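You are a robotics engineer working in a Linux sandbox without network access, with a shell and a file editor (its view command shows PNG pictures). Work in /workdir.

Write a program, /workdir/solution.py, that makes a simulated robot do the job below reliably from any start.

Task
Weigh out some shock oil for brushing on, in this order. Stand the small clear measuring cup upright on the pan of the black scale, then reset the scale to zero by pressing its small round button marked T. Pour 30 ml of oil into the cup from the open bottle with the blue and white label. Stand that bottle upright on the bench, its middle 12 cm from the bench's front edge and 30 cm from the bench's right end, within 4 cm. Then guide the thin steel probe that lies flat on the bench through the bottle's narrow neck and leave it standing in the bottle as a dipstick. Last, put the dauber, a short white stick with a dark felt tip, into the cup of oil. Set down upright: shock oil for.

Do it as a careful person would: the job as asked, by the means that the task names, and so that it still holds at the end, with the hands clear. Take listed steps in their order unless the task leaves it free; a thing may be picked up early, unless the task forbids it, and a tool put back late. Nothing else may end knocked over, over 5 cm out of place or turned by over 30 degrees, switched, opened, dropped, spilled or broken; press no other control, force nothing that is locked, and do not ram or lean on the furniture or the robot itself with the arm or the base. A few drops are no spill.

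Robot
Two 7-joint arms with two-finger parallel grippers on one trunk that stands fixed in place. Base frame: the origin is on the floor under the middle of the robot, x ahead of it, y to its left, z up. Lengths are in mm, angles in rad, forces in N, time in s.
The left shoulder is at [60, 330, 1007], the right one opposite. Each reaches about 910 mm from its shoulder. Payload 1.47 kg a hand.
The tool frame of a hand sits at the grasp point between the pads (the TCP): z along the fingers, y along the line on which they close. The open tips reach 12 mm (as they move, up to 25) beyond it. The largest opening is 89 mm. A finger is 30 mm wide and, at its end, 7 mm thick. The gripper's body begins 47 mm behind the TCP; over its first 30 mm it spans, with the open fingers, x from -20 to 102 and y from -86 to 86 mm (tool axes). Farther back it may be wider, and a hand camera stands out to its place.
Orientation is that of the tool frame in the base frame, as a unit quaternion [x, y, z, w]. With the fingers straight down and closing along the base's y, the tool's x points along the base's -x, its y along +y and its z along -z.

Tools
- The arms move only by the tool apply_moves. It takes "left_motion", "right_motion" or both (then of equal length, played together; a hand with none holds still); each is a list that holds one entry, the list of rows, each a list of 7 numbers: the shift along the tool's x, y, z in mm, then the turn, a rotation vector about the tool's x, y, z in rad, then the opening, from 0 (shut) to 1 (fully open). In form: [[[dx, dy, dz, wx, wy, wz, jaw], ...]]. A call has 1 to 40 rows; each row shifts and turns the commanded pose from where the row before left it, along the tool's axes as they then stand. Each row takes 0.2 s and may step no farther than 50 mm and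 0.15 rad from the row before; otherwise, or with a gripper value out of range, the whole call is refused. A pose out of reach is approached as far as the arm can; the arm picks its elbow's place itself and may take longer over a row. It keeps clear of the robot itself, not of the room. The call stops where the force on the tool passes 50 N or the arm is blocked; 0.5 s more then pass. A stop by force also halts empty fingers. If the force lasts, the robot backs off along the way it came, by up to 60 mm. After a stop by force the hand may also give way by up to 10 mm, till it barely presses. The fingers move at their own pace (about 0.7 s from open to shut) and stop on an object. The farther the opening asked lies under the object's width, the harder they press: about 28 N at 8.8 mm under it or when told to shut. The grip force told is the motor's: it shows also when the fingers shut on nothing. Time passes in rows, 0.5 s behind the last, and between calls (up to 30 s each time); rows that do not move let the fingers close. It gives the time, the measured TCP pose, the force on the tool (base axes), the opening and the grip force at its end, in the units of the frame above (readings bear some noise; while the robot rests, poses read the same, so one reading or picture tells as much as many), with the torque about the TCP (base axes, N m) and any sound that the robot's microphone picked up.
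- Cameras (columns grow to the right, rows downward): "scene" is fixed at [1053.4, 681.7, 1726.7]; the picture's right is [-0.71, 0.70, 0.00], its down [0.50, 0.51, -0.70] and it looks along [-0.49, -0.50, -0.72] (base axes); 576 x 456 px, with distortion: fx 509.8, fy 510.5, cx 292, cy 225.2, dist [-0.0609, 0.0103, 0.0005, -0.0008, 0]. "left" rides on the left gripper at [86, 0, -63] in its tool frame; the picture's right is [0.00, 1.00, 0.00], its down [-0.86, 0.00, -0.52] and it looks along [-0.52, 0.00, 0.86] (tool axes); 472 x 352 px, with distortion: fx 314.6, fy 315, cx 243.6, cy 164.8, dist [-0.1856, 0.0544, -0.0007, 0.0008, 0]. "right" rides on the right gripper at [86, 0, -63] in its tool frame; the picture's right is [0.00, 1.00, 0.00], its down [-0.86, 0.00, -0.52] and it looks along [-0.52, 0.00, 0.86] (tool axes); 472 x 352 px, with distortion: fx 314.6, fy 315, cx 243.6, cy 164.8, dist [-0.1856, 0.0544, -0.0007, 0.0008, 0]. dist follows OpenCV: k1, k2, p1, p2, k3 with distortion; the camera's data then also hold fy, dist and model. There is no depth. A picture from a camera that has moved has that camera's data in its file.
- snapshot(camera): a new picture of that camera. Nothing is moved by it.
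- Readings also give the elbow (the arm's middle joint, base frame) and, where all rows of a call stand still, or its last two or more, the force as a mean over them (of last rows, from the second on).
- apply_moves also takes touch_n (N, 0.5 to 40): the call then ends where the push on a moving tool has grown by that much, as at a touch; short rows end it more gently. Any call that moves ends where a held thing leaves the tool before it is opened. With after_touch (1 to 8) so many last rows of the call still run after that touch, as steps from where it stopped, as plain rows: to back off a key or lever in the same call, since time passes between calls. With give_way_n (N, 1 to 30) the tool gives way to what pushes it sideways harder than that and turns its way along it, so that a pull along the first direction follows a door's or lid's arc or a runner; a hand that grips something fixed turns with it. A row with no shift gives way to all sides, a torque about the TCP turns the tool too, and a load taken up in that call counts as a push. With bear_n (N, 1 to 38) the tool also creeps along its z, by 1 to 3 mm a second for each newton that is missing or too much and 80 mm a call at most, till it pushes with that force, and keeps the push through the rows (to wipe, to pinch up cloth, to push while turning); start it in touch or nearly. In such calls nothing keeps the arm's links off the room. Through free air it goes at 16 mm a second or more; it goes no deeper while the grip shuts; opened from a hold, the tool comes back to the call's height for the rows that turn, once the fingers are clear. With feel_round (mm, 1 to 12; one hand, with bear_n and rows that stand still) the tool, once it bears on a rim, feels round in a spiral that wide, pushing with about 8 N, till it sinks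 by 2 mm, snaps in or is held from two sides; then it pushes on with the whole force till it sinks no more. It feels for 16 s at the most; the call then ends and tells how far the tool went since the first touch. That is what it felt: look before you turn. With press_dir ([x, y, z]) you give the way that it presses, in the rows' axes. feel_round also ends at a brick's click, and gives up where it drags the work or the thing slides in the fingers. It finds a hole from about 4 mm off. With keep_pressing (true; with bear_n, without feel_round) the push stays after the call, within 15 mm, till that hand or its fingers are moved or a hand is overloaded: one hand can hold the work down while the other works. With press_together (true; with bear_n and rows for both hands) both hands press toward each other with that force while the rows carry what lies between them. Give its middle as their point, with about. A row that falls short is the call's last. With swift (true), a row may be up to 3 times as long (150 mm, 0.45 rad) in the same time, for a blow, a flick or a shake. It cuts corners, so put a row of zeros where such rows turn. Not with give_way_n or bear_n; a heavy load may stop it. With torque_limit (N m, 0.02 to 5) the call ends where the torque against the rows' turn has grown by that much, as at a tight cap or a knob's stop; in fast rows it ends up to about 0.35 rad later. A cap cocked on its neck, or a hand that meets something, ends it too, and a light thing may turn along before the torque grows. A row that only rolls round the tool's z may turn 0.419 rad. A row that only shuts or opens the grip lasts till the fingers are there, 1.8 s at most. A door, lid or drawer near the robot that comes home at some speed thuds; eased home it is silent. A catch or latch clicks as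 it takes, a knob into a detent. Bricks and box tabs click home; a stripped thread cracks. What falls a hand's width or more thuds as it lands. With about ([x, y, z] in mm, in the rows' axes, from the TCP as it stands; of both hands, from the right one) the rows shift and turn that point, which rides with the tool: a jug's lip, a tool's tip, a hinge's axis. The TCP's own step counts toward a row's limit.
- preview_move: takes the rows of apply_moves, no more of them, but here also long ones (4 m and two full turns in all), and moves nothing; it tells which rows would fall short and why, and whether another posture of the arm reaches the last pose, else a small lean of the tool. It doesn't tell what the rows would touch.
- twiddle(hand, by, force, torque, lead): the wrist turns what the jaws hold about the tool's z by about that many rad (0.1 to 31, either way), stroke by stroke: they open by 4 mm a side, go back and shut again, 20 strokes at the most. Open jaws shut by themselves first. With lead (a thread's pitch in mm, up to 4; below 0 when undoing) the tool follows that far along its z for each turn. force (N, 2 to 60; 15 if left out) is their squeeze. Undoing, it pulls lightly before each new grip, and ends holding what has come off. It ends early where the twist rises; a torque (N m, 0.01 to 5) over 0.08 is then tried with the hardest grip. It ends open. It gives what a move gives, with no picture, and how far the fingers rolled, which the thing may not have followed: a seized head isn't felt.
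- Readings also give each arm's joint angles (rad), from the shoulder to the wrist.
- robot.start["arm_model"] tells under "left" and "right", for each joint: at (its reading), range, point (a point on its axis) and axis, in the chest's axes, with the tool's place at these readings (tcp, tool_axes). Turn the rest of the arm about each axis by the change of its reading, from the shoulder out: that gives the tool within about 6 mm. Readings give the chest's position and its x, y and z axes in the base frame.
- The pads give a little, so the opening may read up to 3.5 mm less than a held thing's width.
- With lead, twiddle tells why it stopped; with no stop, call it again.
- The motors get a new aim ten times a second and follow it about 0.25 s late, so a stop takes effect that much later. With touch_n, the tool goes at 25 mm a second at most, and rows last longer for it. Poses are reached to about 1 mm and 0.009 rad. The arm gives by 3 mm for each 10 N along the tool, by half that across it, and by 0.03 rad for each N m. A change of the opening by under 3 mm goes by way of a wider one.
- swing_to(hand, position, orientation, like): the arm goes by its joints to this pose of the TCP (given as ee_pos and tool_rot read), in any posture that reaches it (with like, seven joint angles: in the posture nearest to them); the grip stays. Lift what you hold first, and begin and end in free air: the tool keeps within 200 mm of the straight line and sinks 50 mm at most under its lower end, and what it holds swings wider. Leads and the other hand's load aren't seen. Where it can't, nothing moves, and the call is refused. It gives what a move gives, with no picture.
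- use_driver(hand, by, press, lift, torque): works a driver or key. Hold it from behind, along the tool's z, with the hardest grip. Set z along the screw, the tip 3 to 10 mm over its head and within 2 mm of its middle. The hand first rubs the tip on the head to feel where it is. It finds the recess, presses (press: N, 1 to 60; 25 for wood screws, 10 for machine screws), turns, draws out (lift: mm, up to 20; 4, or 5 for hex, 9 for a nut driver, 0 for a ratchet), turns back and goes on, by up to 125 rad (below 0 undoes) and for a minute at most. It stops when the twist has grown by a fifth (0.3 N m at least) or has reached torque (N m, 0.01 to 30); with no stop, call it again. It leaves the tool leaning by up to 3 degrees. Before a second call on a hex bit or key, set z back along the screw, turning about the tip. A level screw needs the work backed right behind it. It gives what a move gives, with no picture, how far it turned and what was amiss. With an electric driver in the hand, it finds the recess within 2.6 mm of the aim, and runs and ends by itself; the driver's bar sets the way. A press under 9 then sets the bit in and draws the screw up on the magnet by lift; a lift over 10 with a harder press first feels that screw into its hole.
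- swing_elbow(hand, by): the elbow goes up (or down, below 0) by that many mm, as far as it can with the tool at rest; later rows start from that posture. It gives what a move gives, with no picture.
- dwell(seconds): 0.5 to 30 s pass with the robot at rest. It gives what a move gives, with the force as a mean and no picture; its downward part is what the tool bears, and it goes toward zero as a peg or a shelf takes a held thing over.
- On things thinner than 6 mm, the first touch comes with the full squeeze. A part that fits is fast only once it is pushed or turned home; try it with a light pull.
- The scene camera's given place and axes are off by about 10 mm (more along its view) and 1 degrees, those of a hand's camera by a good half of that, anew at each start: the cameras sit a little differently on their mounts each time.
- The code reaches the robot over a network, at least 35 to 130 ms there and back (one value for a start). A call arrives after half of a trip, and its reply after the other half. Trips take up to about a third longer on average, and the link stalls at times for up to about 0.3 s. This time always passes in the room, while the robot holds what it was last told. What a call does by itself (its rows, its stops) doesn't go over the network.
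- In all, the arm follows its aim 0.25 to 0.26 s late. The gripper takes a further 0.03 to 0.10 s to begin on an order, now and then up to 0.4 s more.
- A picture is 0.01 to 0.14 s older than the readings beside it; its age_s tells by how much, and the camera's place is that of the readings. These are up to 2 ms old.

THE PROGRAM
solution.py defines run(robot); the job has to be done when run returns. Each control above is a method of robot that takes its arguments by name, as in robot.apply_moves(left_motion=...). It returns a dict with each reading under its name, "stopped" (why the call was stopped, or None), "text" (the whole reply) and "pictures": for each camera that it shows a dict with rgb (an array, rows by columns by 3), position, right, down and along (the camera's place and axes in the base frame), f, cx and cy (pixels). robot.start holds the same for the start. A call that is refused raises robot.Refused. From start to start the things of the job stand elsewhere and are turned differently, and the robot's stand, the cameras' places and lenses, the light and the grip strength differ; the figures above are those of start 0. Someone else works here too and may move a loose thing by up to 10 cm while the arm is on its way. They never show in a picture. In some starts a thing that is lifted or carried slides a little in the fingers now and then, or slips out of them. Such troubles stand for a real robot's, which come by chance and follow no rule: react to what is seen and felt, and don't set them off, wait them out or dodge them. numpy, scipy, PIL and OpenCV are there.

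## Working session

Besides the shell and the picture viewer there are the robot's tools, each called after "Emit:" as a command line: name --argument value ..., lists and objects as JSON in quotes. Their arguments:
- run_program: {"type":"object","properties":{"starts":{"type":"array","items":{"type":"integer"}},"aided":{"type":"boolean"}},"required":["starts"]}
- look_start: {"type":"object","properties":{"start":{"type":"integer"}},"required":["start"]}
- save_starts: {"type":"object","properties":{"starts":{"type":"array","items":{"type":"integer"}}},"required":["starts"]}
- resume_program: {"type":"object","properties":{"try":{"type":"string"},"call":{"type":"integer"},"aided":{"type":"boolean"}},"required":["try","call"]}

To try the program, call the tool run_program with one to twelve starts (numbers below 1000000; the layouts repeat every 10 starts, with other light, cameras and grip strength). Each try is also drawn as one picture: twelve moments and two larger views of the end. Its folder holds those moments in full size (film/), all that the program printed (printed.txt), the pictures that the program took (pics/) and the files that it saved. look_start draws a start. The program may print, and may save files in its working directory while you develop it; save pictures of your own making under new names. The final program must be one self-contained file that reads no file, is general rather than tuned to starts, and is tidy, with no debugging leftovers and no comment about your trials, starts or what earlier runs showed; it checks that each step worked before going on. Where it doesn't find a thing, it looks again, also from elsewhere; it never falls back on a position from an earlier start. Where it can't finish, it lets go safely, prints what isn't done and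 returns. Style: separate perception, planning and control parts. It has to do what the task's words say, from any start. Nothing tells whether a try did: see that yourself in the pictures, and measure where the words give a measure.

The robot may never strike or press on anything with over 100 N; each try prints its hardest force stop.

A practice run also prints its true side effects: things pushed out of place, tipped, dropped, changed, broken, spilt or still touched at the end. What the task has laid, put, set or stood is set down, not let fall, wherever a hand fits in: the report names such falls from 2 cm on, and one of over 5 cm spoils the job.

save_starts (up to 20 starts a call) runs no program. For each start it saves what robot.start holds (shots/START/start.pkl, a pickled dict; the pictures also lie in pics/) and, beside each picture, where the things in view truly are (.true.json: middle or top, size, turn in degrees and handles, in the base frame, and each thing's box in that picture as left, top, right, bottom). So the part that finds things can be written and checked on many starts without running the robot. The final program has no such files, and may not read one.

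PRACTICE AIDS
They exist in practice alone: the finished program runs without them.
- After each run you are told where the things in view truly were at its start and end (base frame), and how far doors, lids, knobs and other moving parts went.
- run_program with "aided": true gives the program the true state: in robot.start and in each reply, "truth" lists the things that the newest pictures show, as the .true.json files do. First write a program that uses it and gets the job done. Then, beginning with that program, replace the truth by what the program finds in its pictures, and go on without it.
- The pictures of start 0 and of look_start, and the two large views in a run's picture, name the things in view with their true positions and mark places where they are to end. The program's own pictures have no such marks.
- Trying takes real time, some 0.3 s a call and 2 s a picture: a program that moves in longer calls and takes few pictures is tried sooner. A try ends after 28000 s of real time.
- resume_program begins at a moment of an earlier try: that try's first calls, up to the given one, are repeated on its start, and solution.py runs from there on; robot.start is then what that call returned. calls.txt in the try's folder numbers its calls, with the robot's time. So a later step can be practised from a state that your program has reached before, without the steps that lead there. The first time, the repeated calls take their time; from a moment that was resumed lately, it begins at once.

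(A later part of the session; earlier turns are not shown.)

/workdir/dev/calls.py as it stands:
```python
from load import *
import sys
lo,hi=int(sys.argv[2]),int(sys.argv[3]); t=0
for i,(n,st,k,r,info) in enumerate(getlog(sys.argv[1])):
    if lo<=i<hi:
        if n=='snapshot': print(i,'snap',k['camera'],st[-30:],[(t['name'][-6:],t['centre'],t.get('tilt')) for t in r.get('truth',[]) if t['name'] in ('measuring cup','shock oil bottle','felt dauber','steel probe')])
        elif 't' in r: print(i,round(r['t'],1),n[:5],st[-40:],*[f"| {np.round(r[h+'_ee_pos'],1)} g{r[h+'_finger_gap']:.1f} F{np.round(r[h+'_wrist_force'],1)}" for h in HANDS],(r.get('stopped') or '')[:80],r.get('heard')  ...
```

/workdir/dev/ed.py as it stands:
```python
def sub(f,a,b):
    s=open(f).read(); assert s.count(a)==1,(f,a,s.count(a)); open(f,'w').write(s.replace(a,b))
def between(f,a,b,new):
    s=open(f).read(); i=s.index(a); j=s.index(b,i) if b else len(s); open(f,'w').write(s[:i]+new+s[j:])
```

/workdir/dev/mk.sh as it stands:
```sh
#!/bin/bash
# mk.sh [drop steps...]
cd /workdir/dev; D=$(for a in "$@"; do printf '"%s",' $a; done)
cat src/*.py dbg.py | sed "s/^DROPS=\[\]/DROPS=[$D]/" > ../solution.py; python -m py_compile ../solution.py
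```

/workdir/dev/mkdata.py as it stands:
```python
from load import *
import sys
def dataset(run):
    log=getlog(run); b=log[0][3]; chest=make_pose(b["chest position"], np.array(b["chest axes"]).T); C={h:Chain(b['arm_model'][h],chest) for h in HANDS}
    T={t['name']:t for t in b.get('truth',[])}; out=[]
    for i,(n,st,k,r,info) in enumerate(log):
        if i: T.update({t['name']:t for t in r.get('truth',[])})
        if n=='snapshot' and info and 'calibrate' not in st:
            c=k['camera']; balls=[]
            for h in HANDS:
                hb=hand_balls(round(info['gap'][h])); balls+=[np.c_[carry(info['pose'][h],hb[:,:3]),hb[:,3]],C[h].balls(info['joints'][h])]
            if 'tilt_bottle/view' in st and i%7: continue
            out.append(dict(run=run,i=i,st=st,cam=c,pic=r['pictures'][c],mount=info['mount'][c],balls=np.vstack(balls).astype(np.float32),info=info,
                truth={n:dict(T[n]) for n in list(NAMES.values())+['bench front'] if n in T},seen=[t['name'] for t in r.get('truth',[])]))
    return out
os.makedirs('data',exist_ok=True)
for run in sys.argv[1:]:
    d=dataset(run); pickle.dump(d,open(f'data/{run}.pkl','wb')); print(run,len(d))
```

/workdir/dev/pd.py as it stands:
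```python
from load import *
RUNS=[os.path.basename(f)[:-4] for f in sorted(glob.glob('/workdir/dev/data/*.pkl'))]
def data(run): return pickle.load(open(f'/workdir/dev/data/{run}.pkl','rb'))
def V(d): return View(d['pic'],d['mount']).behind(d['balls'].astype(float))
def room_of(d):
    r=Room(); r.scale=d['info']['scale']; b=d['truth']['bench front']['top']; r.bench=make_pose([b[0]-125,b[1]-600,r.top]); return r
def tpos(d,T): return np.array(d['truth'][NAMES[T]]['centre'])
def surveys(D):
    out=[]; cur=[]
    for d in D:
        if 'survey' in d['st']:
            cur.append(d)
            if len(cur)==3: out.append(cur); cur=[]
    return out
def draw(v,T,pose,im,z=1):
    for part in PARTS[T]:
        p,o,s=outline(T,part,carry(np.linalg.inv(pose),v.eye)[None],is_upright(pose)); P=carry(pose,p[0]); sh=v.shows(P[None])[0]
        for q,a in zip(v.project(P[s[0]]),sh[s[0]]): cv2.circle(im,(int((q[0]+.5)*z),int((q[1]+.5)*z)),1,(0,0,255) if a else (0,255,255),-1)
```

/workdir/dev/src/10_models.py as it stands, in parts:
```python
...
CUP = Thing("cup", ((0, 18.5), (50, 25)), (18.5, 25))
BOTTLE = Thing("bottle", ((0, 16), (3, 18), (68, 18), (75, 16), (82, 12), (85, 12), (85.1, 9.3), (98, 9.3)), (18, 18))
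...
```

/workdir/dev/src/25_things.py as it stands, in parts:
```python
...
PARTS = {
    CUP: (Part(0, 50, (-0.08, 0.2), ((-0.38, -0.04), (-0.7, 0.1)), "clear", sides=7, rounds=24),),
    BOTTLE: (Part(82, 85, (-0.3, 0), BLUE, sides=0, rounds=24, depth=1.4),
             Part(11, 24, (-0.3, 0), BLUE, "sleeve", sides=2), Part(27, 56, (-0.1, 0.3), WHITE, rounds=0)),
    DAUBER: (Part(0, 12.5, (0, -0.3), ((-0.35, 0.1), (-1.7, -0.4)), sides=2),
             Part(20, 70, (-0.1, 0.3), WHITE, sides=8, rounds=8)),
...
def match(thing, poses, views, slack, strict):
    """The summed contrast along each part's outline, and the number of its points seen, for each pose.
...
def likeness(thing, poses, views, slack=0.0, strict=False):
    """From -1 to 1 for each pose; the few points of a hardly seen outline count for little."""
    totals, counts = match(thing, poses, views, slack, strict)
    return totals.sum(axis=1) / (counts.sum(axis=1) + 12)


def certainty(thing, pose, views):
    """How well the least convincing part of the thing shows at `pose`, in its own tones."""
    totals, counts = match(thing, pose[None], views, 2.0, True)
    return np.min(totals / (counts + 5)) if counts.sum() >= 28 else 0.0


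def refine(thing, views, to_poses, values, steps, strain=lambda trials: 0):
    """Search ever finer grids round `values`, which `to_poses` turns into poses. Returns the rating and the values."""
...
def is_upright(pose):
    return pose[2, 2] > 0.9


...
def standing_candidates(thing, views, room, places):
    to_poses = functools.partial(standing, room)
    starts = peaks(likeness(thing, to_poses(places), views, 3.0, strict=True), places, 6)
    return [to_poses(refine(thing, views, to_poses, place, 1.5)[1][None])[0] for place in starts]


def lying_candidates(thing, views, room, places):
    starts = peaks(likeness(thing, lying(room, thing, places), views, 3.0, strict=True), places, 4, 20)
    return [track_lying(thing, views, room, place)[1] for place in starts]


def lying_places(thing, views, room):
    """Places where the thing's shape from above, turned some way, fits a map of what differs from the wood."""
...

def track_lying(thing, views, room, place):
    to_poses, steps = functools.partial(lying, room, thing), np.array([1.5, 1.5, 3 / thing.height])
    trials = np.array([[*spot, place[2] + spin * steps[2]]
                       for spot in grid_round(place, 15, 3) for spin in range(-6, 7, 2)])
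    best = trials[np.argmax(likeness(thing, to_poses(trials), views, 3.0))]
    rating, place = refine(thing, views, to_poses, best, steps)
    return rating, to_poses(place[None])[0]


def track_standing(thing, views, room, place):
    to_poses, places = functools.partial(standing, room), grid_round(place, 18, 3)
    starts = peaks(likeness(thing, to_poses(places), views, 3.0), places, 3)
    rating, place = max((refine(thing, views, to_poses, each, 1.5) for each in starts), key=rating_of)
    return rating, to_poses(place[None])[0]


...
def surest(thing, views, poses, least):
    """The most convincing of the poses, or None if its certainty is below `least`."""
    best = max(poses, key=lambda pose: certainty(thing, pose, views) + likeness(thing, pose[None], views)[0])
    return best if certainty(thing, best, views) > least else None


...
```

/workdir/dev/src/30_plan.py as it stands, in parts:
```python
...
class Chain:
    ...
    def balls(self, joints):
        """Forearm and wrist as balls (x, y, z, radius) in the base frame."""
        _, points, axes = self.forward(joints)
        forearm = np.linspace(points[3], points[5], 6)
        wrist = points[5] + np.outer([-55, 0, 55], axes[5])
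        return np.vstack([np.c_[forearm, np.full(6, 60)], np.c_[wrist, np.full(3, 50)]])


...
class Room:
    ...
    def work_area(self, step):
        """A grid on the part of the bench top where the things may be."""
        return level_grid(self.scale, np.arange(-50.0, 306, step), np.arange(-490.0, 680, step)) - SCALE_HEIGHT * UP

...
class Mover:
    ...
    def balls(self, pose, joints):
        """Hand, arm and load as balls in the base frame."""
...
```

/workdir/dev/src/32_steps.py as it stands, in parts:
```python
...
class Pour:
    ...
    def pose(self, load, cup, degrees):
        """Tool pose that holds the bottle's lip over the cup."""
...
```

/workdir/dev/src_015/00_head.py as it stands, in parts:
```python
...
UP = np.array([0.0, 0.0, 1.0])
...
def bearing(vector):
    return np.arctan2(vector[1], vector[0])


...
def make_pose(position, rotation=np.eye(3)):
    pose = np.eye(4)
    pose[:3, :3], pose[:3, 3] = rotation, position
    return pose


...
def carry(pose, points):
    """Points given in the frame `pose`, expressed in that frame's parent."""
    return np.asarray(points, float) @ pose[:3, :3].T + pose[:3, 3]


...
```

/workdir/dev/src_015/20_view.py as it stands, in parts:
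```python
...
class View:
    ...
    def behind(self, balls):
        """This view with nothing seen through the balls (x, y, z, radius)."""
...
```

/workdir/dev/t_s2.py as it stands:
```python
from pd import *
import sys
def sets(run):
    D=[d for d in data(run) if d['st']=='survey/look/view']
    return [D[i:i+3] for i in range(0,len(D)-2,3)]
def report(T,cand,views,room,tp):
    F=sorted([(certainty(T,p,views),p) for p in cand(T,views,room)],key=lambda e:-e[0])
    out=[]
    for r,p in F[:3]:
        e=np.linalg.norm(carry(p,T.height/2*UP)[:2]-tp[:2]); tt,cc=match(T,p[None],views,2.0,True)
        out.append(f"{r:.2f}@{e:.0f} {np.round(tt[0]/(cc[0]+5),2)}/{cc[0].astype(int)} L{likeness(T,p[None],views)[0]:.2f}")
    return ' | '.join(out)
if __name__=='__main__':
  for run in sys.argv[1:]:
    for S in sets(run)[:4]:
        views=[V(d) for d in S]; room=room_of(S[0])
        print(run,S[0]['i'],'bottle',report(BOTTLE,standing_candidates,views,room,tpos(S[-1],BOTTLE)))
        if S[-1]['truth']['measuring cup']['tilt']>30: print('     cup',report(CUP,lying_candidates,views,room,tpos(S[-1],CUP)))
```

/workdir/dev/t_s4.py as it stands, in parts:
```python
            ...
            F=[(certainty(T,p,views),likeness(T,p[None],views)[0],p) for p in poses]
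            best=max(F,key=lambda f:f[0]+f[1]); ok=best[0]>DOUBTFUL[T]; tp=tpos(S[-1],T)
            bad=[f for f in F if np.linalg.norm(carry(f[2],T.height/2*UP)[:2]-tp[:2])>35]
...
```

```bash
cd /workdir/dev; python - <<'EOF'
from ed import *
sub('src/25_things.py','''    best = max(poses, key=lambda pose: certainty(thing, pose, views) + likeness(thing, pose[None], views)[0])
    return best if certainty(thing, best, views) > least else None
''','''    favour = 0.2 if PARTS[thing][0].kind == "clear" else 0  # from one side a standing cup passes for a lying one
    best = max(poses, key=lambda pose: certainty(thing, pose, views) + likeness(thing, pose[None], views)[0]
               + favour * is_upright(pose))
    return best if certainty(thing, best, views) > least else None
''')
sub('t_s4.py','key=lambda f:f[0]+f[1])','key=lambda f:f[0]+f[1]+0.2*(T is CUP)*is_upright(f[2]))')
EOF
(python t_s4.py 12.7 14.9 14.3 > /tmp/a.txt 2>&1 &) ; python t_s4.py 18.0 18.1 17.1 > /tmp/b.txt 2>&1; cat /tmp/a.txt /tmp/b.txt; ./mk.sh stand_cup_on_pan stand_probe_in_bottle put_dauber_in_cup
```

```text
12.7  41  bot 0.42@0 (0.00)  cup 0.40@2 (0.26)  dau 0.40@1 (0.13)  pro 0.38@4 (0.00)  27s
14.9  48  bot 0.43@1 (0.00)  cup 0.49@2 (0.27)  dau 0.14?@515 (0.14)  pro 0.40@2 (0.00)  26s
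14.3  51  bot 0.43@1 (0.00)  cup 0.37@0 (0.17)  dau 0.44@1 (0.19)  pro 0.38@1 (0.25)  22s
18.0  51  bot 0.34@1 (0.00)  cup 0.45@3 (0.29)  dau 0.48@0 (0.17)  pro 0.38@1 (0.00)  26s
18.0  84  bot 0.18@1 (0.00)  cup~ 0.59@2 (0.23)  dau 0.48@1 (0.14)  pro 0.39@1 (0.18)  26s
18.1  49  bot 0.37@0 (0.00)  cup 0.47@0 (0.27)  dau 0.48@0 (0.21)  pro 0.38@1 (0.27)  22s
18.1  84  bot 0.36@0 (0.00)  cup~ 0.29?@531!POSE (0.29)  dau 0.48@0 (0.13)  pro 0.38@1 (0.16)  21s
17.1  49  bot 0.37@1 (0.00)  cup 0.39@1 (0.26)  dau 0.47@0 (0.23)  pro 0.38@1 (0.00)  23s
17.1  80  bot 0.37@1 (0.00)  cup~ 0.53@2 (0.24)  dau 0.48@1 (0.14)  pro 0.38@1 (0.00)  25s
```

Emit:
run_program --starts '[0,2]' --aided true

```text
start 0: the program ran to its end; ended at 1149 s after 586 calls; force stops 0; side effects: dauber on the floor; dauber was dropped, not set down; picture: runs/019_start0/film.png
truly, at the start (base frame, mm): measuring cup middle [692.0, 233.0, 885.0], turned 98.0 degrees; kitchen scale pan top [638.0, 0.0, 878.0], turned -90.0 degrees; kitchen scale tare button middle [534.0, -55.0, 879.0], slid to -0.0 (shut 0.0, open 2.0); shock oil bottle middle [581.0, 236.0, 909.0], turned -122.0 degrees; bench front top [605.0, 100.0, 860.0], turned -90.0 degrees; steel probe middle [575.0, -320.0, 863.0], turned -90.0 degrees; shock oil top [581.0, 236.0, 864.0], turned -122.0 degrees; felt dauber middle [492.0, 402.0, 895.0], turned -155.0 degrees; kitchen scale middle [620.0, 0.0, 869.0], turned -90.0 degrees
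truly, at the end (base frame, mm): measuring cup middle [637.0, 0.0, 903.0], turned 110.0 degrees; kitchen scale pan top [638.0, 0.0, 878.0], turned -90.0 degrees; kitchen scale tare button middle [534.0, -55.0, 879.0], slid to -0.0 (shut 0.0, open 2.0); shock oil bottle middle [602.0, -195.0, 909.0], turned -151.0 degrees; bench front top [605.0, 100.0, 860.0], turned -90.0 degrees; steel probe middle [602.0, -197.0, 938.0], turned -24.0 degrees; shock oil top [602.0, -195.0, 864.0], turned -151.0 degrees; felt dauber middle [385.0, 309.0, 9.0], turned 75.0 degrees; pinion gear middle [747.0, 389.0, 865.0], turned -40.0 degrees; pinion gear middle [763.0, 428.0, 865.0], turned -90.0 degrees; oil bottle cap middle [770.0, 330.0, 867.0], turned -90.0 degrees; steering wheel of the transmitter middle [811.0, -218.0, 1016.0], turned to -0.0 degrees (shut 0.0, open 35.0); sponge middle [770.0, -253.0, 876.0]; pinion gear middle [786.0, 378.0, 865.0], turned 10.0 degrees
truly, parts that move: kitchen scale tare button slides from 0 (shut) to 2 (open) mm: -0 at the start, -0 to 1.4 on the way, -0 at the end; steering wheel of the transmitter turns from 0 (shut) to 35 (open) degrees: -0 at the start, -0 to -0 on the way, -0 at the end; transmitter switch slides from 0 (shut) to 8 (open) mm: 0 at the start, 0 to 0 on the way, 0 at the end; battery hatch turns from 0 (shut) to 150 (open) degrees: -0 at the start, -0 to -0 on the way, -0 at the end; throttle trigger slides from 0 (shut) to 12 (open) mm: -0 at the start, -0 to -0 on the way, -0 at the end
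  [77] DROP stand_cup_on_pan 1 [680. 173. 954.]
  [77] stand_cup_on_pan/bring/travel/move: Mishap: the left arm stopped: emulated stand_cup_on_pan.
  [265] DROP stand_probe_in_bottle 23 [ 586. -233. 1107.]
  [265] stand_probe_in_bottle/bring/travel/move: Mishap: the right arm stopped: emulated stand_probe_in_bottle.
  [338] DROP put_dauber_in_cup 7 [ 553.  230. 1028.]
  [338] heard thud
  [338] put_dauber_in_cup/bring/travel/move: Mishap: the left arm stopped: emulated put_dauber_in_cup.
  [368] miss dauber
  [395] miss dauber
  [422] miss dauber
  [421] survey/park/travel/move: Mishap: the dauber was not found.
  [449] miss dauber
  [476] miss dauber
  [494] refused swing_to it found no way there; nothing moved
  [502] miss dauber
  [501] survey/park/travel/move: Mishap: the dauber was not found.
  [529] miss dauber
  [556] miss dauber
  [583] miss dauber
  [582] survey/park/travel/move: Mishap: the dauber was not found.
Not done: put dauber in cup.
t 1149 calls 583

start 2: the program ran to its end; ended at 705 s after 301 calls; force stops 0; side effects: oil cup tipped; picture: runs/019_start2/film.png
truly, at the start (base frame, mm): measuring cup middle [662.0, 175.0, 885.0], turned 145.0 degrees; kitchen scale pan top [688.0, 0.0, 878.0], turned -90.0 degrees; kitchen scale tare button middle [584.0, -55.0, 879.0], slid to -0.0 (shut 0.0, open 2.0); shock oil bottle middle [783.0, 186.0, 909.0], turned 147.0 degrees; bench front top [655.0, 100.0, 860.0], turned -90.0 degrees; steel probe middle [626.0, -320.0, 863.0], turned -90.0 degrees; shock oil top [783.0, 186.0, 864.0], turned 147.0 degrees; felt dauber middle [724.0, 343.0, 895.0], turned -67.0 degrees; kitchen scale middle [670.0, 0.0, 869.0], turned -90.0 degrees
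truly, at the end (base frame, mm): measuring cup middle [622.0, 194.0, 882.0], turned -139.0 degrees; kitchen scale pan top [688.0, 0.0, 878.0], turned -90.0 degrees; kitchen scale tare button middle [584.0, -55.0, 879.0], slid to -0.0 (shut 0.0, open 2.0); shock oil bottle middle [783.0, 186.0, 909.0], turned 147.0 degrees; bench front top [655.0, 100.0, 860.0], turned -90.0 degrees; steel probe middle [626.0, -320.0, 863.0], turned -90.0 degrees; shock oil top [783.0, 186.0, 864.0], turned 147.0 degrees; felt dauber middle [724.0, 343.0, 895.0], turned -67.0 degrees
truly, parts that move: kitchen scale tare button slides from 0 (shut) to 2 (open) mm: -0 at the start, -0 to -0 on the way, -0 at the end; steering wheel of the transmitter turns from 0 (shut) to 35 (open) degrees: -0 at the start, -0 to -0 on the way, -0 at the end; transmitter switch slides from 0 (shut) to 8 (open) mm: 0 at the start, 0 to 0 on the way, 0 at the end; battery hatch turns from 0 (shut) to 150 (open) degrees: -0 at the start, -0 to -0 on the way, -0 at the end
  [75] DROP stand_cup_on_pan 2 [676.  86. 952.]
  [75] stand_cup_on_pan/bring/travel/move: Mishap: the left arm stopped: emulated stand_cup_on_pan.
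  [107] err load cup [-1.4 -0.3 -3.5] -10
  [108] slide cup 6
  [118] stand_cup_on_pan/pick/take_up/reach_for/view: Mishap: the cup is not where it was.
  [141] miss cup
  [161] miss cup
  [180] err search cup [162.3  -7.8   3. ] -83
  [180] survey/park/travel/move: Mishap: the left arm has no clear way to the cup.
  [201] miss cup
  [221] miss cup
  [240] err search cup [161.9  -7.4   3. ] -83
  [240] survey/park/travel/move: Mishap: the left arm has no clear way to the cup.
  [261] miss cup
  [281] miss cup
  [300] err search cup [162.3  -7.4   3. ] -83
  [300] survey/park/travel/move: Mishap: the left arm has no clear way to the cup.
Not done: stand cup on pan, reset scale, pour oil, stand bottle, stand probe in bottle, put dauber in cup.
t 705 calls 301
```

```bash
cd /workdir/dev; ls ../runs | tail -4; python calls.py 19.2 100 145 | cut -c1-330
```

```text
018_start1
018_start2
019_start0
019_start2
100 snap left an/pick/take_up/reach_for/view [('ng cup', [709.0, 179.0, 881.0], 84), ('bottle', [783.0, 186.0, 909.0], 0), (' probe', [626.0, -320.0, 863.0], 89), ('dauber', [724.0, 343.0, 895.0], 0)]
101 226.3 apply d_cup_on_pan/pick/take_up/reach_for/move | [718.3 190.7 946.7] g76.5 F[-0.1  0.3  0.3] | [ 419.5 -379.8 1119.7] g88.7 F[-1.  -0.4 -0.3]  
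102 snap left an/pick/take_up/reach_for/view [('ng cup', [709.0, 179.0, 881.0], 84), ('bottle', [783.0, 186.0, 909.0], 0), (' probe', [626.0, -320.0, 863.0], 89), ('dauber', [724.0, 343.0, 895.0], 0)]
103 229.5 apply d_cup_on_pan/pick/take_up/reach_for/move | [719.1 190.1 895.4] g76.5 F[-0.6  0.8  0.3] | [ 419.5 -379.8 1119.7] g88.7 F[-1.  -0.5 -0.4]  
104 snap left an/pick/take_up/reach_for/view [('ng cup', [709.0, 179.0, 881.0], 84), ('bottle', [783.0, 186.0, 909.0], 0), (' probe', [626.0, -320.0, 863.0], 89), ('dauber', [724.0, 343.0, 895.0], 0)]
105 231.5 apply tand_cup_on_pan/pick/take_up/set_opening | [719.  190.1 894.9] g47.4 F[ 0.6  0.3 -0.6] | [ 419.5 -379.8 1119.7] g88.7 F[ 0.   0.2 -0.1]  
106 233.3 apply stand_cup_on_pan/pick/take_up/move | [719.2 189.2 940.7] g47.4 F[0.4 0.1 0.4] | [ 419.5 -379.8 1119.7] g88.7 F[0.2 0.2 0.3]  
107 snap left d_cup_on_pan/pick/take_up/view [('ng cup', [708.0, 176.0, 927.0], 82), ('bottle', [783.0, 186.0, 909.0], 0), (' probe', [626.0, -320.0, 863.0], 89), ('dauber', [724.0, 343.0, 895.0], 0)]
108 239.0 apply stand_cup_on_pan/pick/bring/travel/move | [605.2 205.9 941.3] g47.4 F[-0.5  0.7  0.6] | [ 419.5 -379.8 1119.7] g88.7 F[0.4 0.3 0.5]  
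109 240.2 apply stand_cup_on_pan/pick/put_back/move | [605.2 205.8 941.1] g47.4 F[ 0.1  0.2 -0.3] | [ 419.5 -379.8 1119.7] g88.7 F[-0.2  0.2 -0.1]  
110 247.6 apply stand_cup_on_pan/pick/put_back/touch | [605.  205.7 895.7] g47.4 F[-0.1  0.4  1.2] | [ 419.5 -379.8 1119.7] g88.7 F[ 0.8 -0.4  0.2] stopped in row 34 (left hand): the force on the tool changed by as much as was a 
111 248.6 apply _on_pan/pick/put_back/let_go/set_opening | [604.6 206.6 895.5] g69.7 F[ 0.4 -0.8 -0.6] | [ 419.5 -379.8 1119.7] g88.7 F[-0.3  0.7  0.4]  
112 251.4 apply and_cup_on_pan/pick/put_back/let_go/move | [ 604.5  206.6 1007.7] g69.7 F[ 0.9 -0.5 -0.2] | [ 419.5 -379.8 1119.7] g88.7 F[ 0.1 -0.9  0. ]  
113 255.4 apply tand_cup_on_pan/pick/take_up/travel/move | [ 604.4  211.6 1008.1] g75.5 F[ 0.1  0.5 -0.3] | [ 419.5 -379.7 1119.7] g88.7 F[ 0.  -0.1 -0.1]  
114 snap left an/pick/take_up/reach_for/view [('ng cup', [622.0, 194.0, 882.0], 83), ('bottle', [783.0, 186.0, 909.0], 0), (' probe', [626.0, -320.0, 863.0], 89), ('dauber', [724.0, 343.0, 895.0], 0)]
115 257.4 apply d_cup_on_pan/pick/take_up/reach_for/move | [607.1 212.7 946.6] g75.5 F[0.2 0.9 0.1] | [ 419.5 -379.8 1119.7] g88.7 F[0.4 0.5 0.2]  
116 snap left an/pick/take_up/reach_for/view [('ng cup', [622.0, 194.0, 882.0], 83), ('bottle', [783.0, 186.0, 909.0], 0), (' probe', [626.0, -320.0, 863.0], 89), ('dauber', [724.0, 343.0, 895.0], 0)]
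117 260.6 apply d_cup_on_pan/pick/take_up/reach_for/move | [608.4 211.1 893.7] g75.5 F[ 1.2  0.9 -0.2] | [ 419.5 -379.8 1119.7] g88.7 F[0.6 0.3 0.6]  
118 snap left an/pick/take_up/reach_for/view [('ng cup', [622.0, 194.0, 882.0], 83), ('bottle', [783.0, 186.0, 909.0], 0), (' probe', [626.0, -320.0, 863.0], 89), ('dauber', [724.0, 343.0, 895.0], 0)]
119 263.6 apply wind_up/free_hands/rise/move | [ 606.8  212.6 1009.1] g75.5 F[0.3 0.3 0.3] | [ 419.5 -379.8 1119.7] g88.7 F[ 0.  -0.8  0.3]  
120 268.4 apply wind_up/park/travel/move | [ 419.9  380.9 1120.2] g75.5 F[-0.2 -0.9  0.6] | [ 419.5 -379.7 1119.6] g88.7 F[-0.9  0.1 -0.2]  
121 269.8 apply survey/look/travel/move | [ 419.4  381.  1140.3] g89.2 F[0.  0.2 0.1] | [ 419.5 -379.8 1119.7] g88.7 F[-0.5  0.1 -0.5]  
122 272.5 swing survey/look/travel/swing | [ 479.2  403.6 1060.3] g89.2 F[-0.6 -0.7 -0.5] | [ 419.5 -379.8 1119.7] g88.7 F[0.8 0.6 0.2]  
123 273.7 apply survey/look/travel/move | [ 478.5  404.1 1025.7] g89.2 F[ 0.6 -0.7  0.1] | [ 419.5 -379.8 1119.7] g88.7 F[ 0.1 -0.2  0.1]  
124 snap left survey/look/view [('ng cup', [622.0, 194.0, 882.0], 83), ('bottle', [783.0, 186.0, 909.0], 0), (' probe', [626.0, -320.0, 863.0], 89), ('dauber', [724.0, 343.0, 895.0], 0)]
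125 275.9 apply survey/look/travel/move | [ 479.   261.7 1024.2] g89.2 F[ 0.7 -0.5 -0.4] | [ 419.5 -379.8 1119.7] g88.7 F[-0.7  0.3  0.1]  
126 snap left survey/look/view [('ng cup', [622.0, 194.0, 882.0], 83), ('bottle', [783.0, 186.0, 909.0], 0), (' probe', [626.0, -320.0, 863.0], 89), ('dauber', [724.0, 343.0, 895.0], 0)]
127 277.9 apply survey/look/travel/move | [ 478.9  261.8 1024.3] g89.2 F[0.  0.4 0.7] | [ 419.4 -379.4 1138.8] g88.7 F[-0.4  0.6  0.2]  
128 281.1 swing survey/look/travel/swing | [ 479.   261.8 1024.2] g89.2 F[ 0.5 -0.4 -0.2] | [ 434.2 -330.8 1060. ] g88.7 F[-0.7 -0.9  0.6]  
129 282.3 apply survey/look/travel/move | [ 478.9  261.8 1024.3] g89.2 F[-0.4  0.5  0. ] | [ 433.9 -330.5 1022.3] g88.7 F[-0.2 -1.4 -0.8]  
130 snap right survey/look/view [('ng cup', [622.0, 194.0, 882.0], 83), ('bottle', [783.0, 186.0, 909.0], 0), (' probe', [626.0, -320.0, 863.0], 89), ('dauber', [724.0, 343.0, 895.0], 0)]
131 283.9 apply survey/look_at_scale/look/travel/move | [ 478.9  261.8 1024.3] g89.2 F[-0.1 -0.5 -0.2] | [ 433.7 -330.5 1059.2] g88.7 F[ 0.  -0.1  1. ]  
132 286.0 swing survey/look_at_scale/look/travel/swing | [ 478.8  262.  1024.3] g89.2 F[-0.4 -0.8  0.4] | [ 496.2  -94.  1059.8] g88.7 F[ 0.3 -0.7 -0.2]  
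133 287.6 apply survey/look_at_scale/look/travel/move | [ 478.9  261.8 1024.3] g89.2 F[ 1.1 -0.4  0.7] | [ 496.3  -94.1 1006.1] g88.7 F[ 0.2 -0.3  0.4]  
134 snap right survey/look_at_scale/look/view [('ng cup', [622.0, 194.0, 882.0], 83), ('bottle', [783.0, 186.0, 909.0], 0), (' probe', [626.0, -320.0, 863.0], 89), ('dauber', [724.0, 343.0, 895.0], 0)]
135 289.2 apply survey/park/travel/move | [ 479.   262.8 1059.1] g89.2 F[-0.3  0.4  0.2] | [ 496.3  -94.4 1006.3] g88.7 F[-0.8 -0.5  0. ]  
136 292.0 swing survey/park/travel/swing | [ 420.2  379.7 1139.9] g89.2 F[0.2 0.4 0.2] | [ 496.5  -94.2 1006.2] g88.7 F[ 1.  -1.2  0. ]  
137 293.2 apply survey/park/travel/move | [ 419.5  379.6 1119.7] g89.2 F[-0.6 -0.3 -0.4] | [ 496.5  -94.2 1006.2] g88.7 F[-0.4 -0.1  0.1]  
138 295.1 apply survey/park/travel/move | [ 419.5  379.5 1119.6] g89.2 F[ 0.   0.5 -0.2] | [ 495.7  -94.3 1060.8] g88.7 F[-0.4  0.2  0.3]  
139 297.8 swing survey/park/travel/swing | [ 419.9  379.5 1119.5] g89.2 F[0.3 0.  0.7] | [ 420.  -379.9 1139.6] g88.7 F[-0.1  0.6 -0.8]  
140 299.1 apply survey/park/travel/move | [ 419.8  379.4 1119.6] g89.2 F[1.1 1.5 0.3] | [ 419.  -380.3 1120.9] g88.7 F[-0.6  0.6  0.1]  
141 327.8 apply survey/look/travel/move | [ 420.3  379.3 1139.5] g89.2 F[-0.3  0.3 -0.8] | [ 419.1 -380.3 1121. ] g88.7 F[-0.3  0.8 -0.8]  
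142 331.0 swing survey/look/travel/swing | [ 546.3  302.1 1060.1] g89.2 F[0.6 0.1 0.3] | [ 419.1 -380.3 1121. ] g88.7 F[ 0.2  0.4 -0.3]  
143 332.6 apply survey/look/travel/move | [ 546.6  302.1 1009.8] g89.2 F[ 0.5  0.8 -0.2] | [ 419.1 -380.3 1121. ] g88.7 F[ 0.2 -0.6  0.1]  
144 snap left survey/look/view [('ng cup', [622.0, 194.0, 882.0], 83), ('bottle', [783.0, 186.0, 909.0], 0), (' probe', [626.0, -320.0, 863.0], 89), ('dauber', [724.0, 343.0, 895.0], 0)]
```

View /workdir/runs/019_start2/film.png

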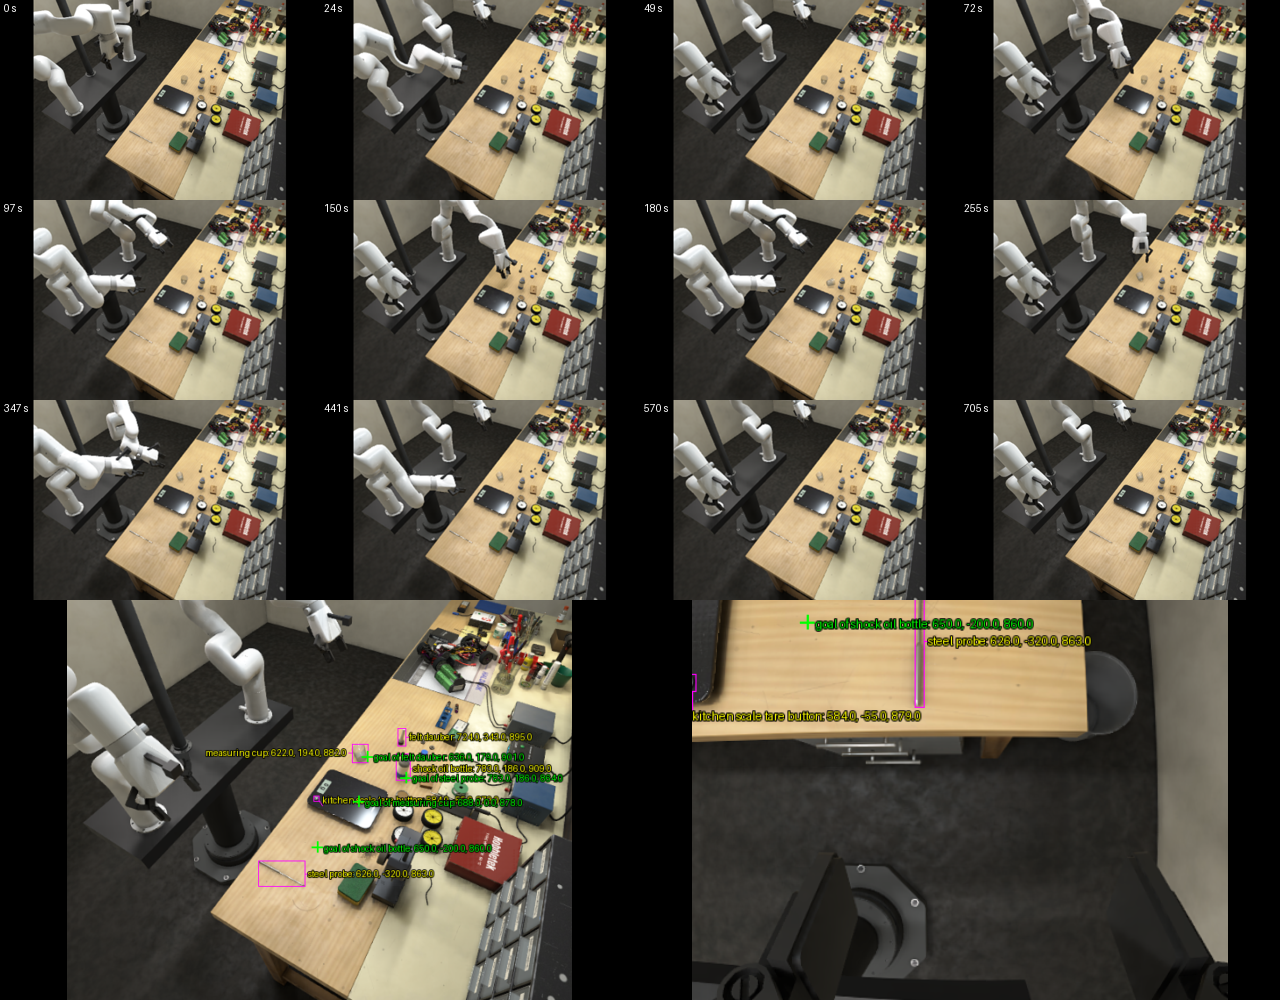

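```bash
cd /workdir/dev; python mkdata.py 19.0 19.2; cat sh2.py; python sh2.py 4 19.2:114,116,118,124,126,134,144,146
```

```text
19.0 99
19.2 55
from pd import *
import sys
ims=[]
for a in sys.argv[2:]:
    run,idx=a.split(':'); D={d['i']:d for d in data(run)}
    ims+=[label(D[int(i)]['pic']['rgb'],f'{run} {i}') for i in idx.split(',')]
c=int(sys.argv[1]); mont(ims,'../tmp/m.png',c,size=(472,352) if c>2 else (708,528))
```

View /workdir/tmp/m.png

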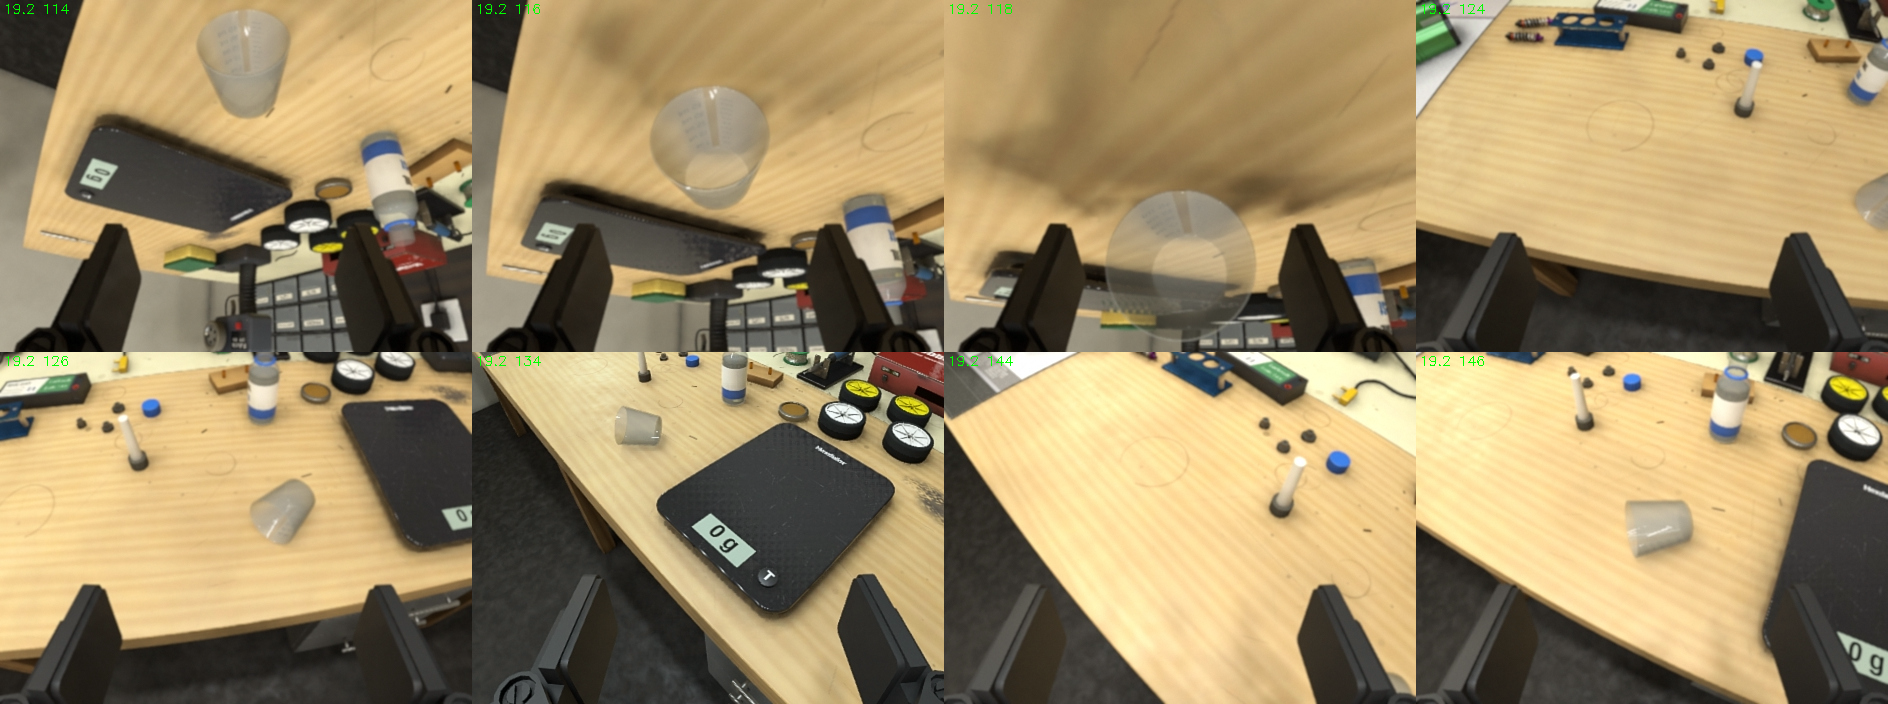

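```bash
cd /workdir/dev; cat > t_s8.py <<'EOF'
from t_s2 import *
D={d['i']:d for d in data('19.2')}
for i in (100,102,104,114,116,118):
    d=D[i]; v=V(d); room=room_of(d); p0=d['info']['things']['cup']; m=carry(p0,25*UP)
    r,p=track_lying(CUP,[v],room,np.append(m[:2],bearing(p0[:3,2]))); tt,cc=match(CUP,p[None],[v],0,False)
    print(i,round(r,2),tt,cc,carry(p,25*UP)-tpos(d,CUP),np.degrees(bearing(p[:3,2])),'move',np.linalg.norm((p-p0)[:3,3]))
    if i==116: good=p
for idx in ((124,126,130,134),(124,126,130,134,144,146)):
    views=[V(D[i]) for i in idx]; room=room_of(D[124])
    b=make_pose([783,186,room.top]); views=[v.behind(BOTTLE.balls(b)) for v in views]
    print('true',certainty(CUP,good,views),likeness(CUP,good[None],views), [ (certainty(CUP,good,[v]).round(2) if certainty(CUP,good,[v]) else 0) for v in views])
    pl=lying_places(CUP,views,room); e=np.linalg.norm(pl[:,:2]-[622,194],axis=1); print('places',e.min(),(e<10).sum())
    for p in lying_candidates(CUP,views,room,pl)+standing_candidates(CUP,views,room,room.work_area(4).reshape(-1,3)[:,:2]):
        print('  ',is_upright(p),carry(p,25*UP),round(np.degrees(bearing(p[:3,2]))),round(certainty(CUP,p,views),2),likeness(CUP,p[None],views), match(CUP,p[None],views,2,True)[1])
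EOF
python t_s8.py
```

```text
100 0.36 [[17.75]] [[38.]] [0.91 1.05 0.78] 50.70676486907787 move 0.8475529266254626
102 0.36 [[17.94]] [[38.]] [0.91 0.3  0.78] 49.84732817638163 move 0.75
104 0.36 [[15.37]] [[31.]] [-0.21  1.05  0.78] 47.26901809829291 move 1.891484696320216
114 0.37 [[18.59]] [[38.]] [-0.23  0.8  -0.22] 130.9890896089677 move 7.6376713751881
116 0.37 [[18.38]] [[38.]] [-0.6   0.43 -0.22] 128.41077953087904 move 2.310780453205685
118 0.34 [[12.03]] [[24.]] [-5.48 -2.2  -0.22] 112.08148236965053 move 13.50104153090542
true 0.45330529310265366 [0.35] [0, np.float64(0.46), 0, np.float64(0.31)]
places 6.073590259588294 168
   False [621.54 195.14 881.78] 140 0.48 [0.37] [[93.]]
   False [ 788.41 -135.03  881.78] 169 -0.03 [0.19] [[75.]]
   False [ 629.58 -338.37  881.78] -172 0.09 [0.17] [[38.]]
   False [837.7  340.3  881.78] 21 -0.03 [0.26] [[91.]]
   True [615.81 203.15 885.03] 0 0.25 [0.21] [[156.]]
   True [782.79 187.34 885.03] 0 0.19 [0.34] [[92.]]
   True [878.87 591.23 885.03] 0 0.27 [0.43] [[33.]]
   True [624.92 194.89 885.03] 0 0.21 [0.19] [[149.]]
   True [ 814.43 -133.07  885.03] 0 0.16 [0.22] [[127.]]
   True [877.32 648.48 885.03] 0 0.04 [0.3] [[33.]]
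true 0.4953041287029491 [0.38] [0, np.float64(0.46), 0, np.float64(0.31), 0, np.float64(0.53)]
places 0.9572807597161189 408
   False [622.54 194.77 881.78] 128 0.51 [0.39] [[131.]]
   False [ 788.41 -135.03  881.78] 169 -0.03 [0.19] [[75.]]
   False [ 629.58 -338.37  881.78] -172 0.09 [0.17] [[38.]]
   False [ 589.35 -339.3   881.78] -9 0.11 [0.19] [[38.]]
   True [616.56 202.4  885.03] 0 0.25 [0.21] [[217.]]
   True [784.29 185.84 885.03] 0 0.24 [0.32] [[115.]]
   True [625.3  194.89 885.03] 0 0.21 [0.18] [[211.]]
   True [881.87 592.73 885.03] 0 0.16 [0.47] [[49.]]
   True [ 814.43 -133.07  885.03] 0 0.16 [0.22] [[127.]]
   True [877.32 648.48 885.03] 0 0.04 [0.3] [[33.]]
```

```bash
cd /workdir/dev; python - <<'EOF'
from ed import *
between('src/25_things.py','    favour = 0.2 if','    return best if certainty','''    ratings = np.array([certainty(thing, pose, views) + likeness(thing, pose[None], views)[0] for pose in poses])
    if PARTS[thing][0].kind == "clear":  # from one side a standing cup passes for a lying one in the same place
        middles = np.array([carry(pose, thing.height / 2 * UP) for pose in poses])
        rivals = np.linalg.norm(middles - middles[np.argmax(ratings)], axis=1) < 20
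        ratings += 0.2 * rivals * [is_upright(pose) for pose in poses]
    best = poses[np.argmax(ratings)]
''')
between('src/25_things.py','def track_lying','def track_standing','''def track_lying(thing, views, room, place):
    def strain(trials):
        return np.abs(trials - place) @ [0.001, 0.001, 0.0015 * thing.height]

    to_poses, steps = functools.partial(lying, room, thing), np.array([1.5, 1.5, 3 / thing.height])
    trials = np.array([[*spot, place[2] + spin * steps[2]]
                       for spot in grid_round(place, 15, 3) for spin in range(-6, 7, 2)])
    best = trials[np.argmax(likeness(thing, to_poses(trials), views, 3.0) - strain(trials))]
    rating, best = refine(thing, views, to_poses, best, steps, strain)
    return rating, to_poses(best[None])[0]


''')
s=open('t_s4.py').read()
s=s.replace("best=max(F,key=lambda f:f[0]+f[1]+0.2*(T is CUP)*is_upright(f[2]))","bp=surest(T,views,poses,-1); best=next(f for f in F if f[2] is bp)")
open('t_s4.py','w').write(s)
s=open('t_s2.py').read()
s=s.replace("""    D=[d for d in data(run) if d['st']=='survey/look/view']
    return [D[i:i+3] for i in range(0,len(D)-2,3)]""","""    out=[]; prev=''
    for d in data(run):
        if d['st'].startswith('survey/'):
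            if d['st']=='survey/look/view' and (not out or sum(e['st']=='survey/look/view' for e in out[-1])==3): out.append([])
            out[-1].append(d)
    return out""")
open('t_s2.py','w').write(s)
EOF
python t_s8.py | head -6
(python t_s4.py 12.7 14.9 19.0 > /tmp/a.txt 2>&1 &) ; python t_s4.py 19.2 18.0 18.1  > /tmp/b.txt 2>&1; cat /tmp/a.txt /tmp/b.txt
```

```text
100 0.35 [[17.75]] [[38.]] [0.54 1.43 0.78] 48.12845479098915 move 1.1858541225631423
102 0.36 [[17.94]] [[38.]] [0.91 0.3  0.78] 49.84732817638163 move 0.75
104 0.35 [[15.36]] [[31.]] [-0.21  0.68  0.78] 47.26901809829291 move 1.7506536947587548
114 0.36 [[18.59]] [[38.]] [-0.23  0.8  -0.22] 130.9890896089677 move 7.6376713751881
116 0.37 [[18.42]] [[38.]] [ 0.15  1.55 -0.22] 132.7079629943602 move 1.0373214311568182
118 0.33 [[12.15]] [[24.]] [-0.6  -1.07 -0.22] 124.97303276009406 move 3.686247525356271
12.7  41  bot 0.42@0 (0.00)  cup 0.40@2 (0.26)  dau 0.40@1 (0.13)  pro 0.39@2 (0.00)  26s
14.9  48  bot 0.43@1 (0.00)  cup 0.49@2 (0.27)  dau 0.14?@515 (0.14)  pro 0.41@2 (0.00)  25s
19.0  51  bot 0.35@1 (0.00)  cup 0.35@2 (0.25)  dau 0.39@1 (0.19)  pro 0.39@1 (0.18)  29s
19.0  84  bot 0.22@1 (0.00)  cup 0.36@3 (0.21)  dau 0.38@2 (0.16)  pro 0.39@1 (0.25)  28s
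19.0  273  bot 0.46@1 (0.00)  cup* 0.35@0 (0.20)  dau 0.37@1 (0.17)  pro 0.52@1 (0.28)  39s
19.0  344  bot 0.43@1 (0.00)  cup* 0.33@1 (0.21)  dau~ 0.14?@493!POSE (0.14)  pro 0.21?@803!POSE (0.21)  43s
19.2  49  bot 0.42@1 (0.00)  cup 0.36@2 (0.26)  dau 0.42@1 (0.18)  pro 0.43@1 (0.00)  32s
19.2  82  bot 0.41@1 (0.00)  cup~ 0.47@1 (0.26)  dau 0.40@1 (0.19)  pro 0.42@2 (0.23)  30s
19.2  124  bot 0.42@1 (0.00)  cup~ 0.49@1 (0.27)  dau 0.42@1 (0.21)  pro 0.43@1 (0.00)  30s
18.0  51  bot 0.33@1 (0.00)  cup 0.38@3 (0.26)  dau 0.37@0 (0.13)  pro 0.39@1 (0.26)  28s
18.0  84  bot 0.24@1 (0.00)  cup~ 0.53@2 (0.24)  dau 0.40@1 (0.18)  pro 0.40@1 (0.21)  34s
18.1  49  bot 0.37@0 (0.00)  cup 0.41@1 (0.24)  dau 0.41@1 (0.21)  pro 0.38@1 (0.27)  36s
18.1  84  bot 0.36@0 (0.00)  cup~ 0.29?@531!POSE (0.29)  dau 0.42@1 (0.13)  pro 0.38@1 (0.16)  33s
```

```bash
cd /workdir/dev; ./mk.sh; grep -n "^DROPS" ../solution.py
```

```text
1885:DROPS=[]
```

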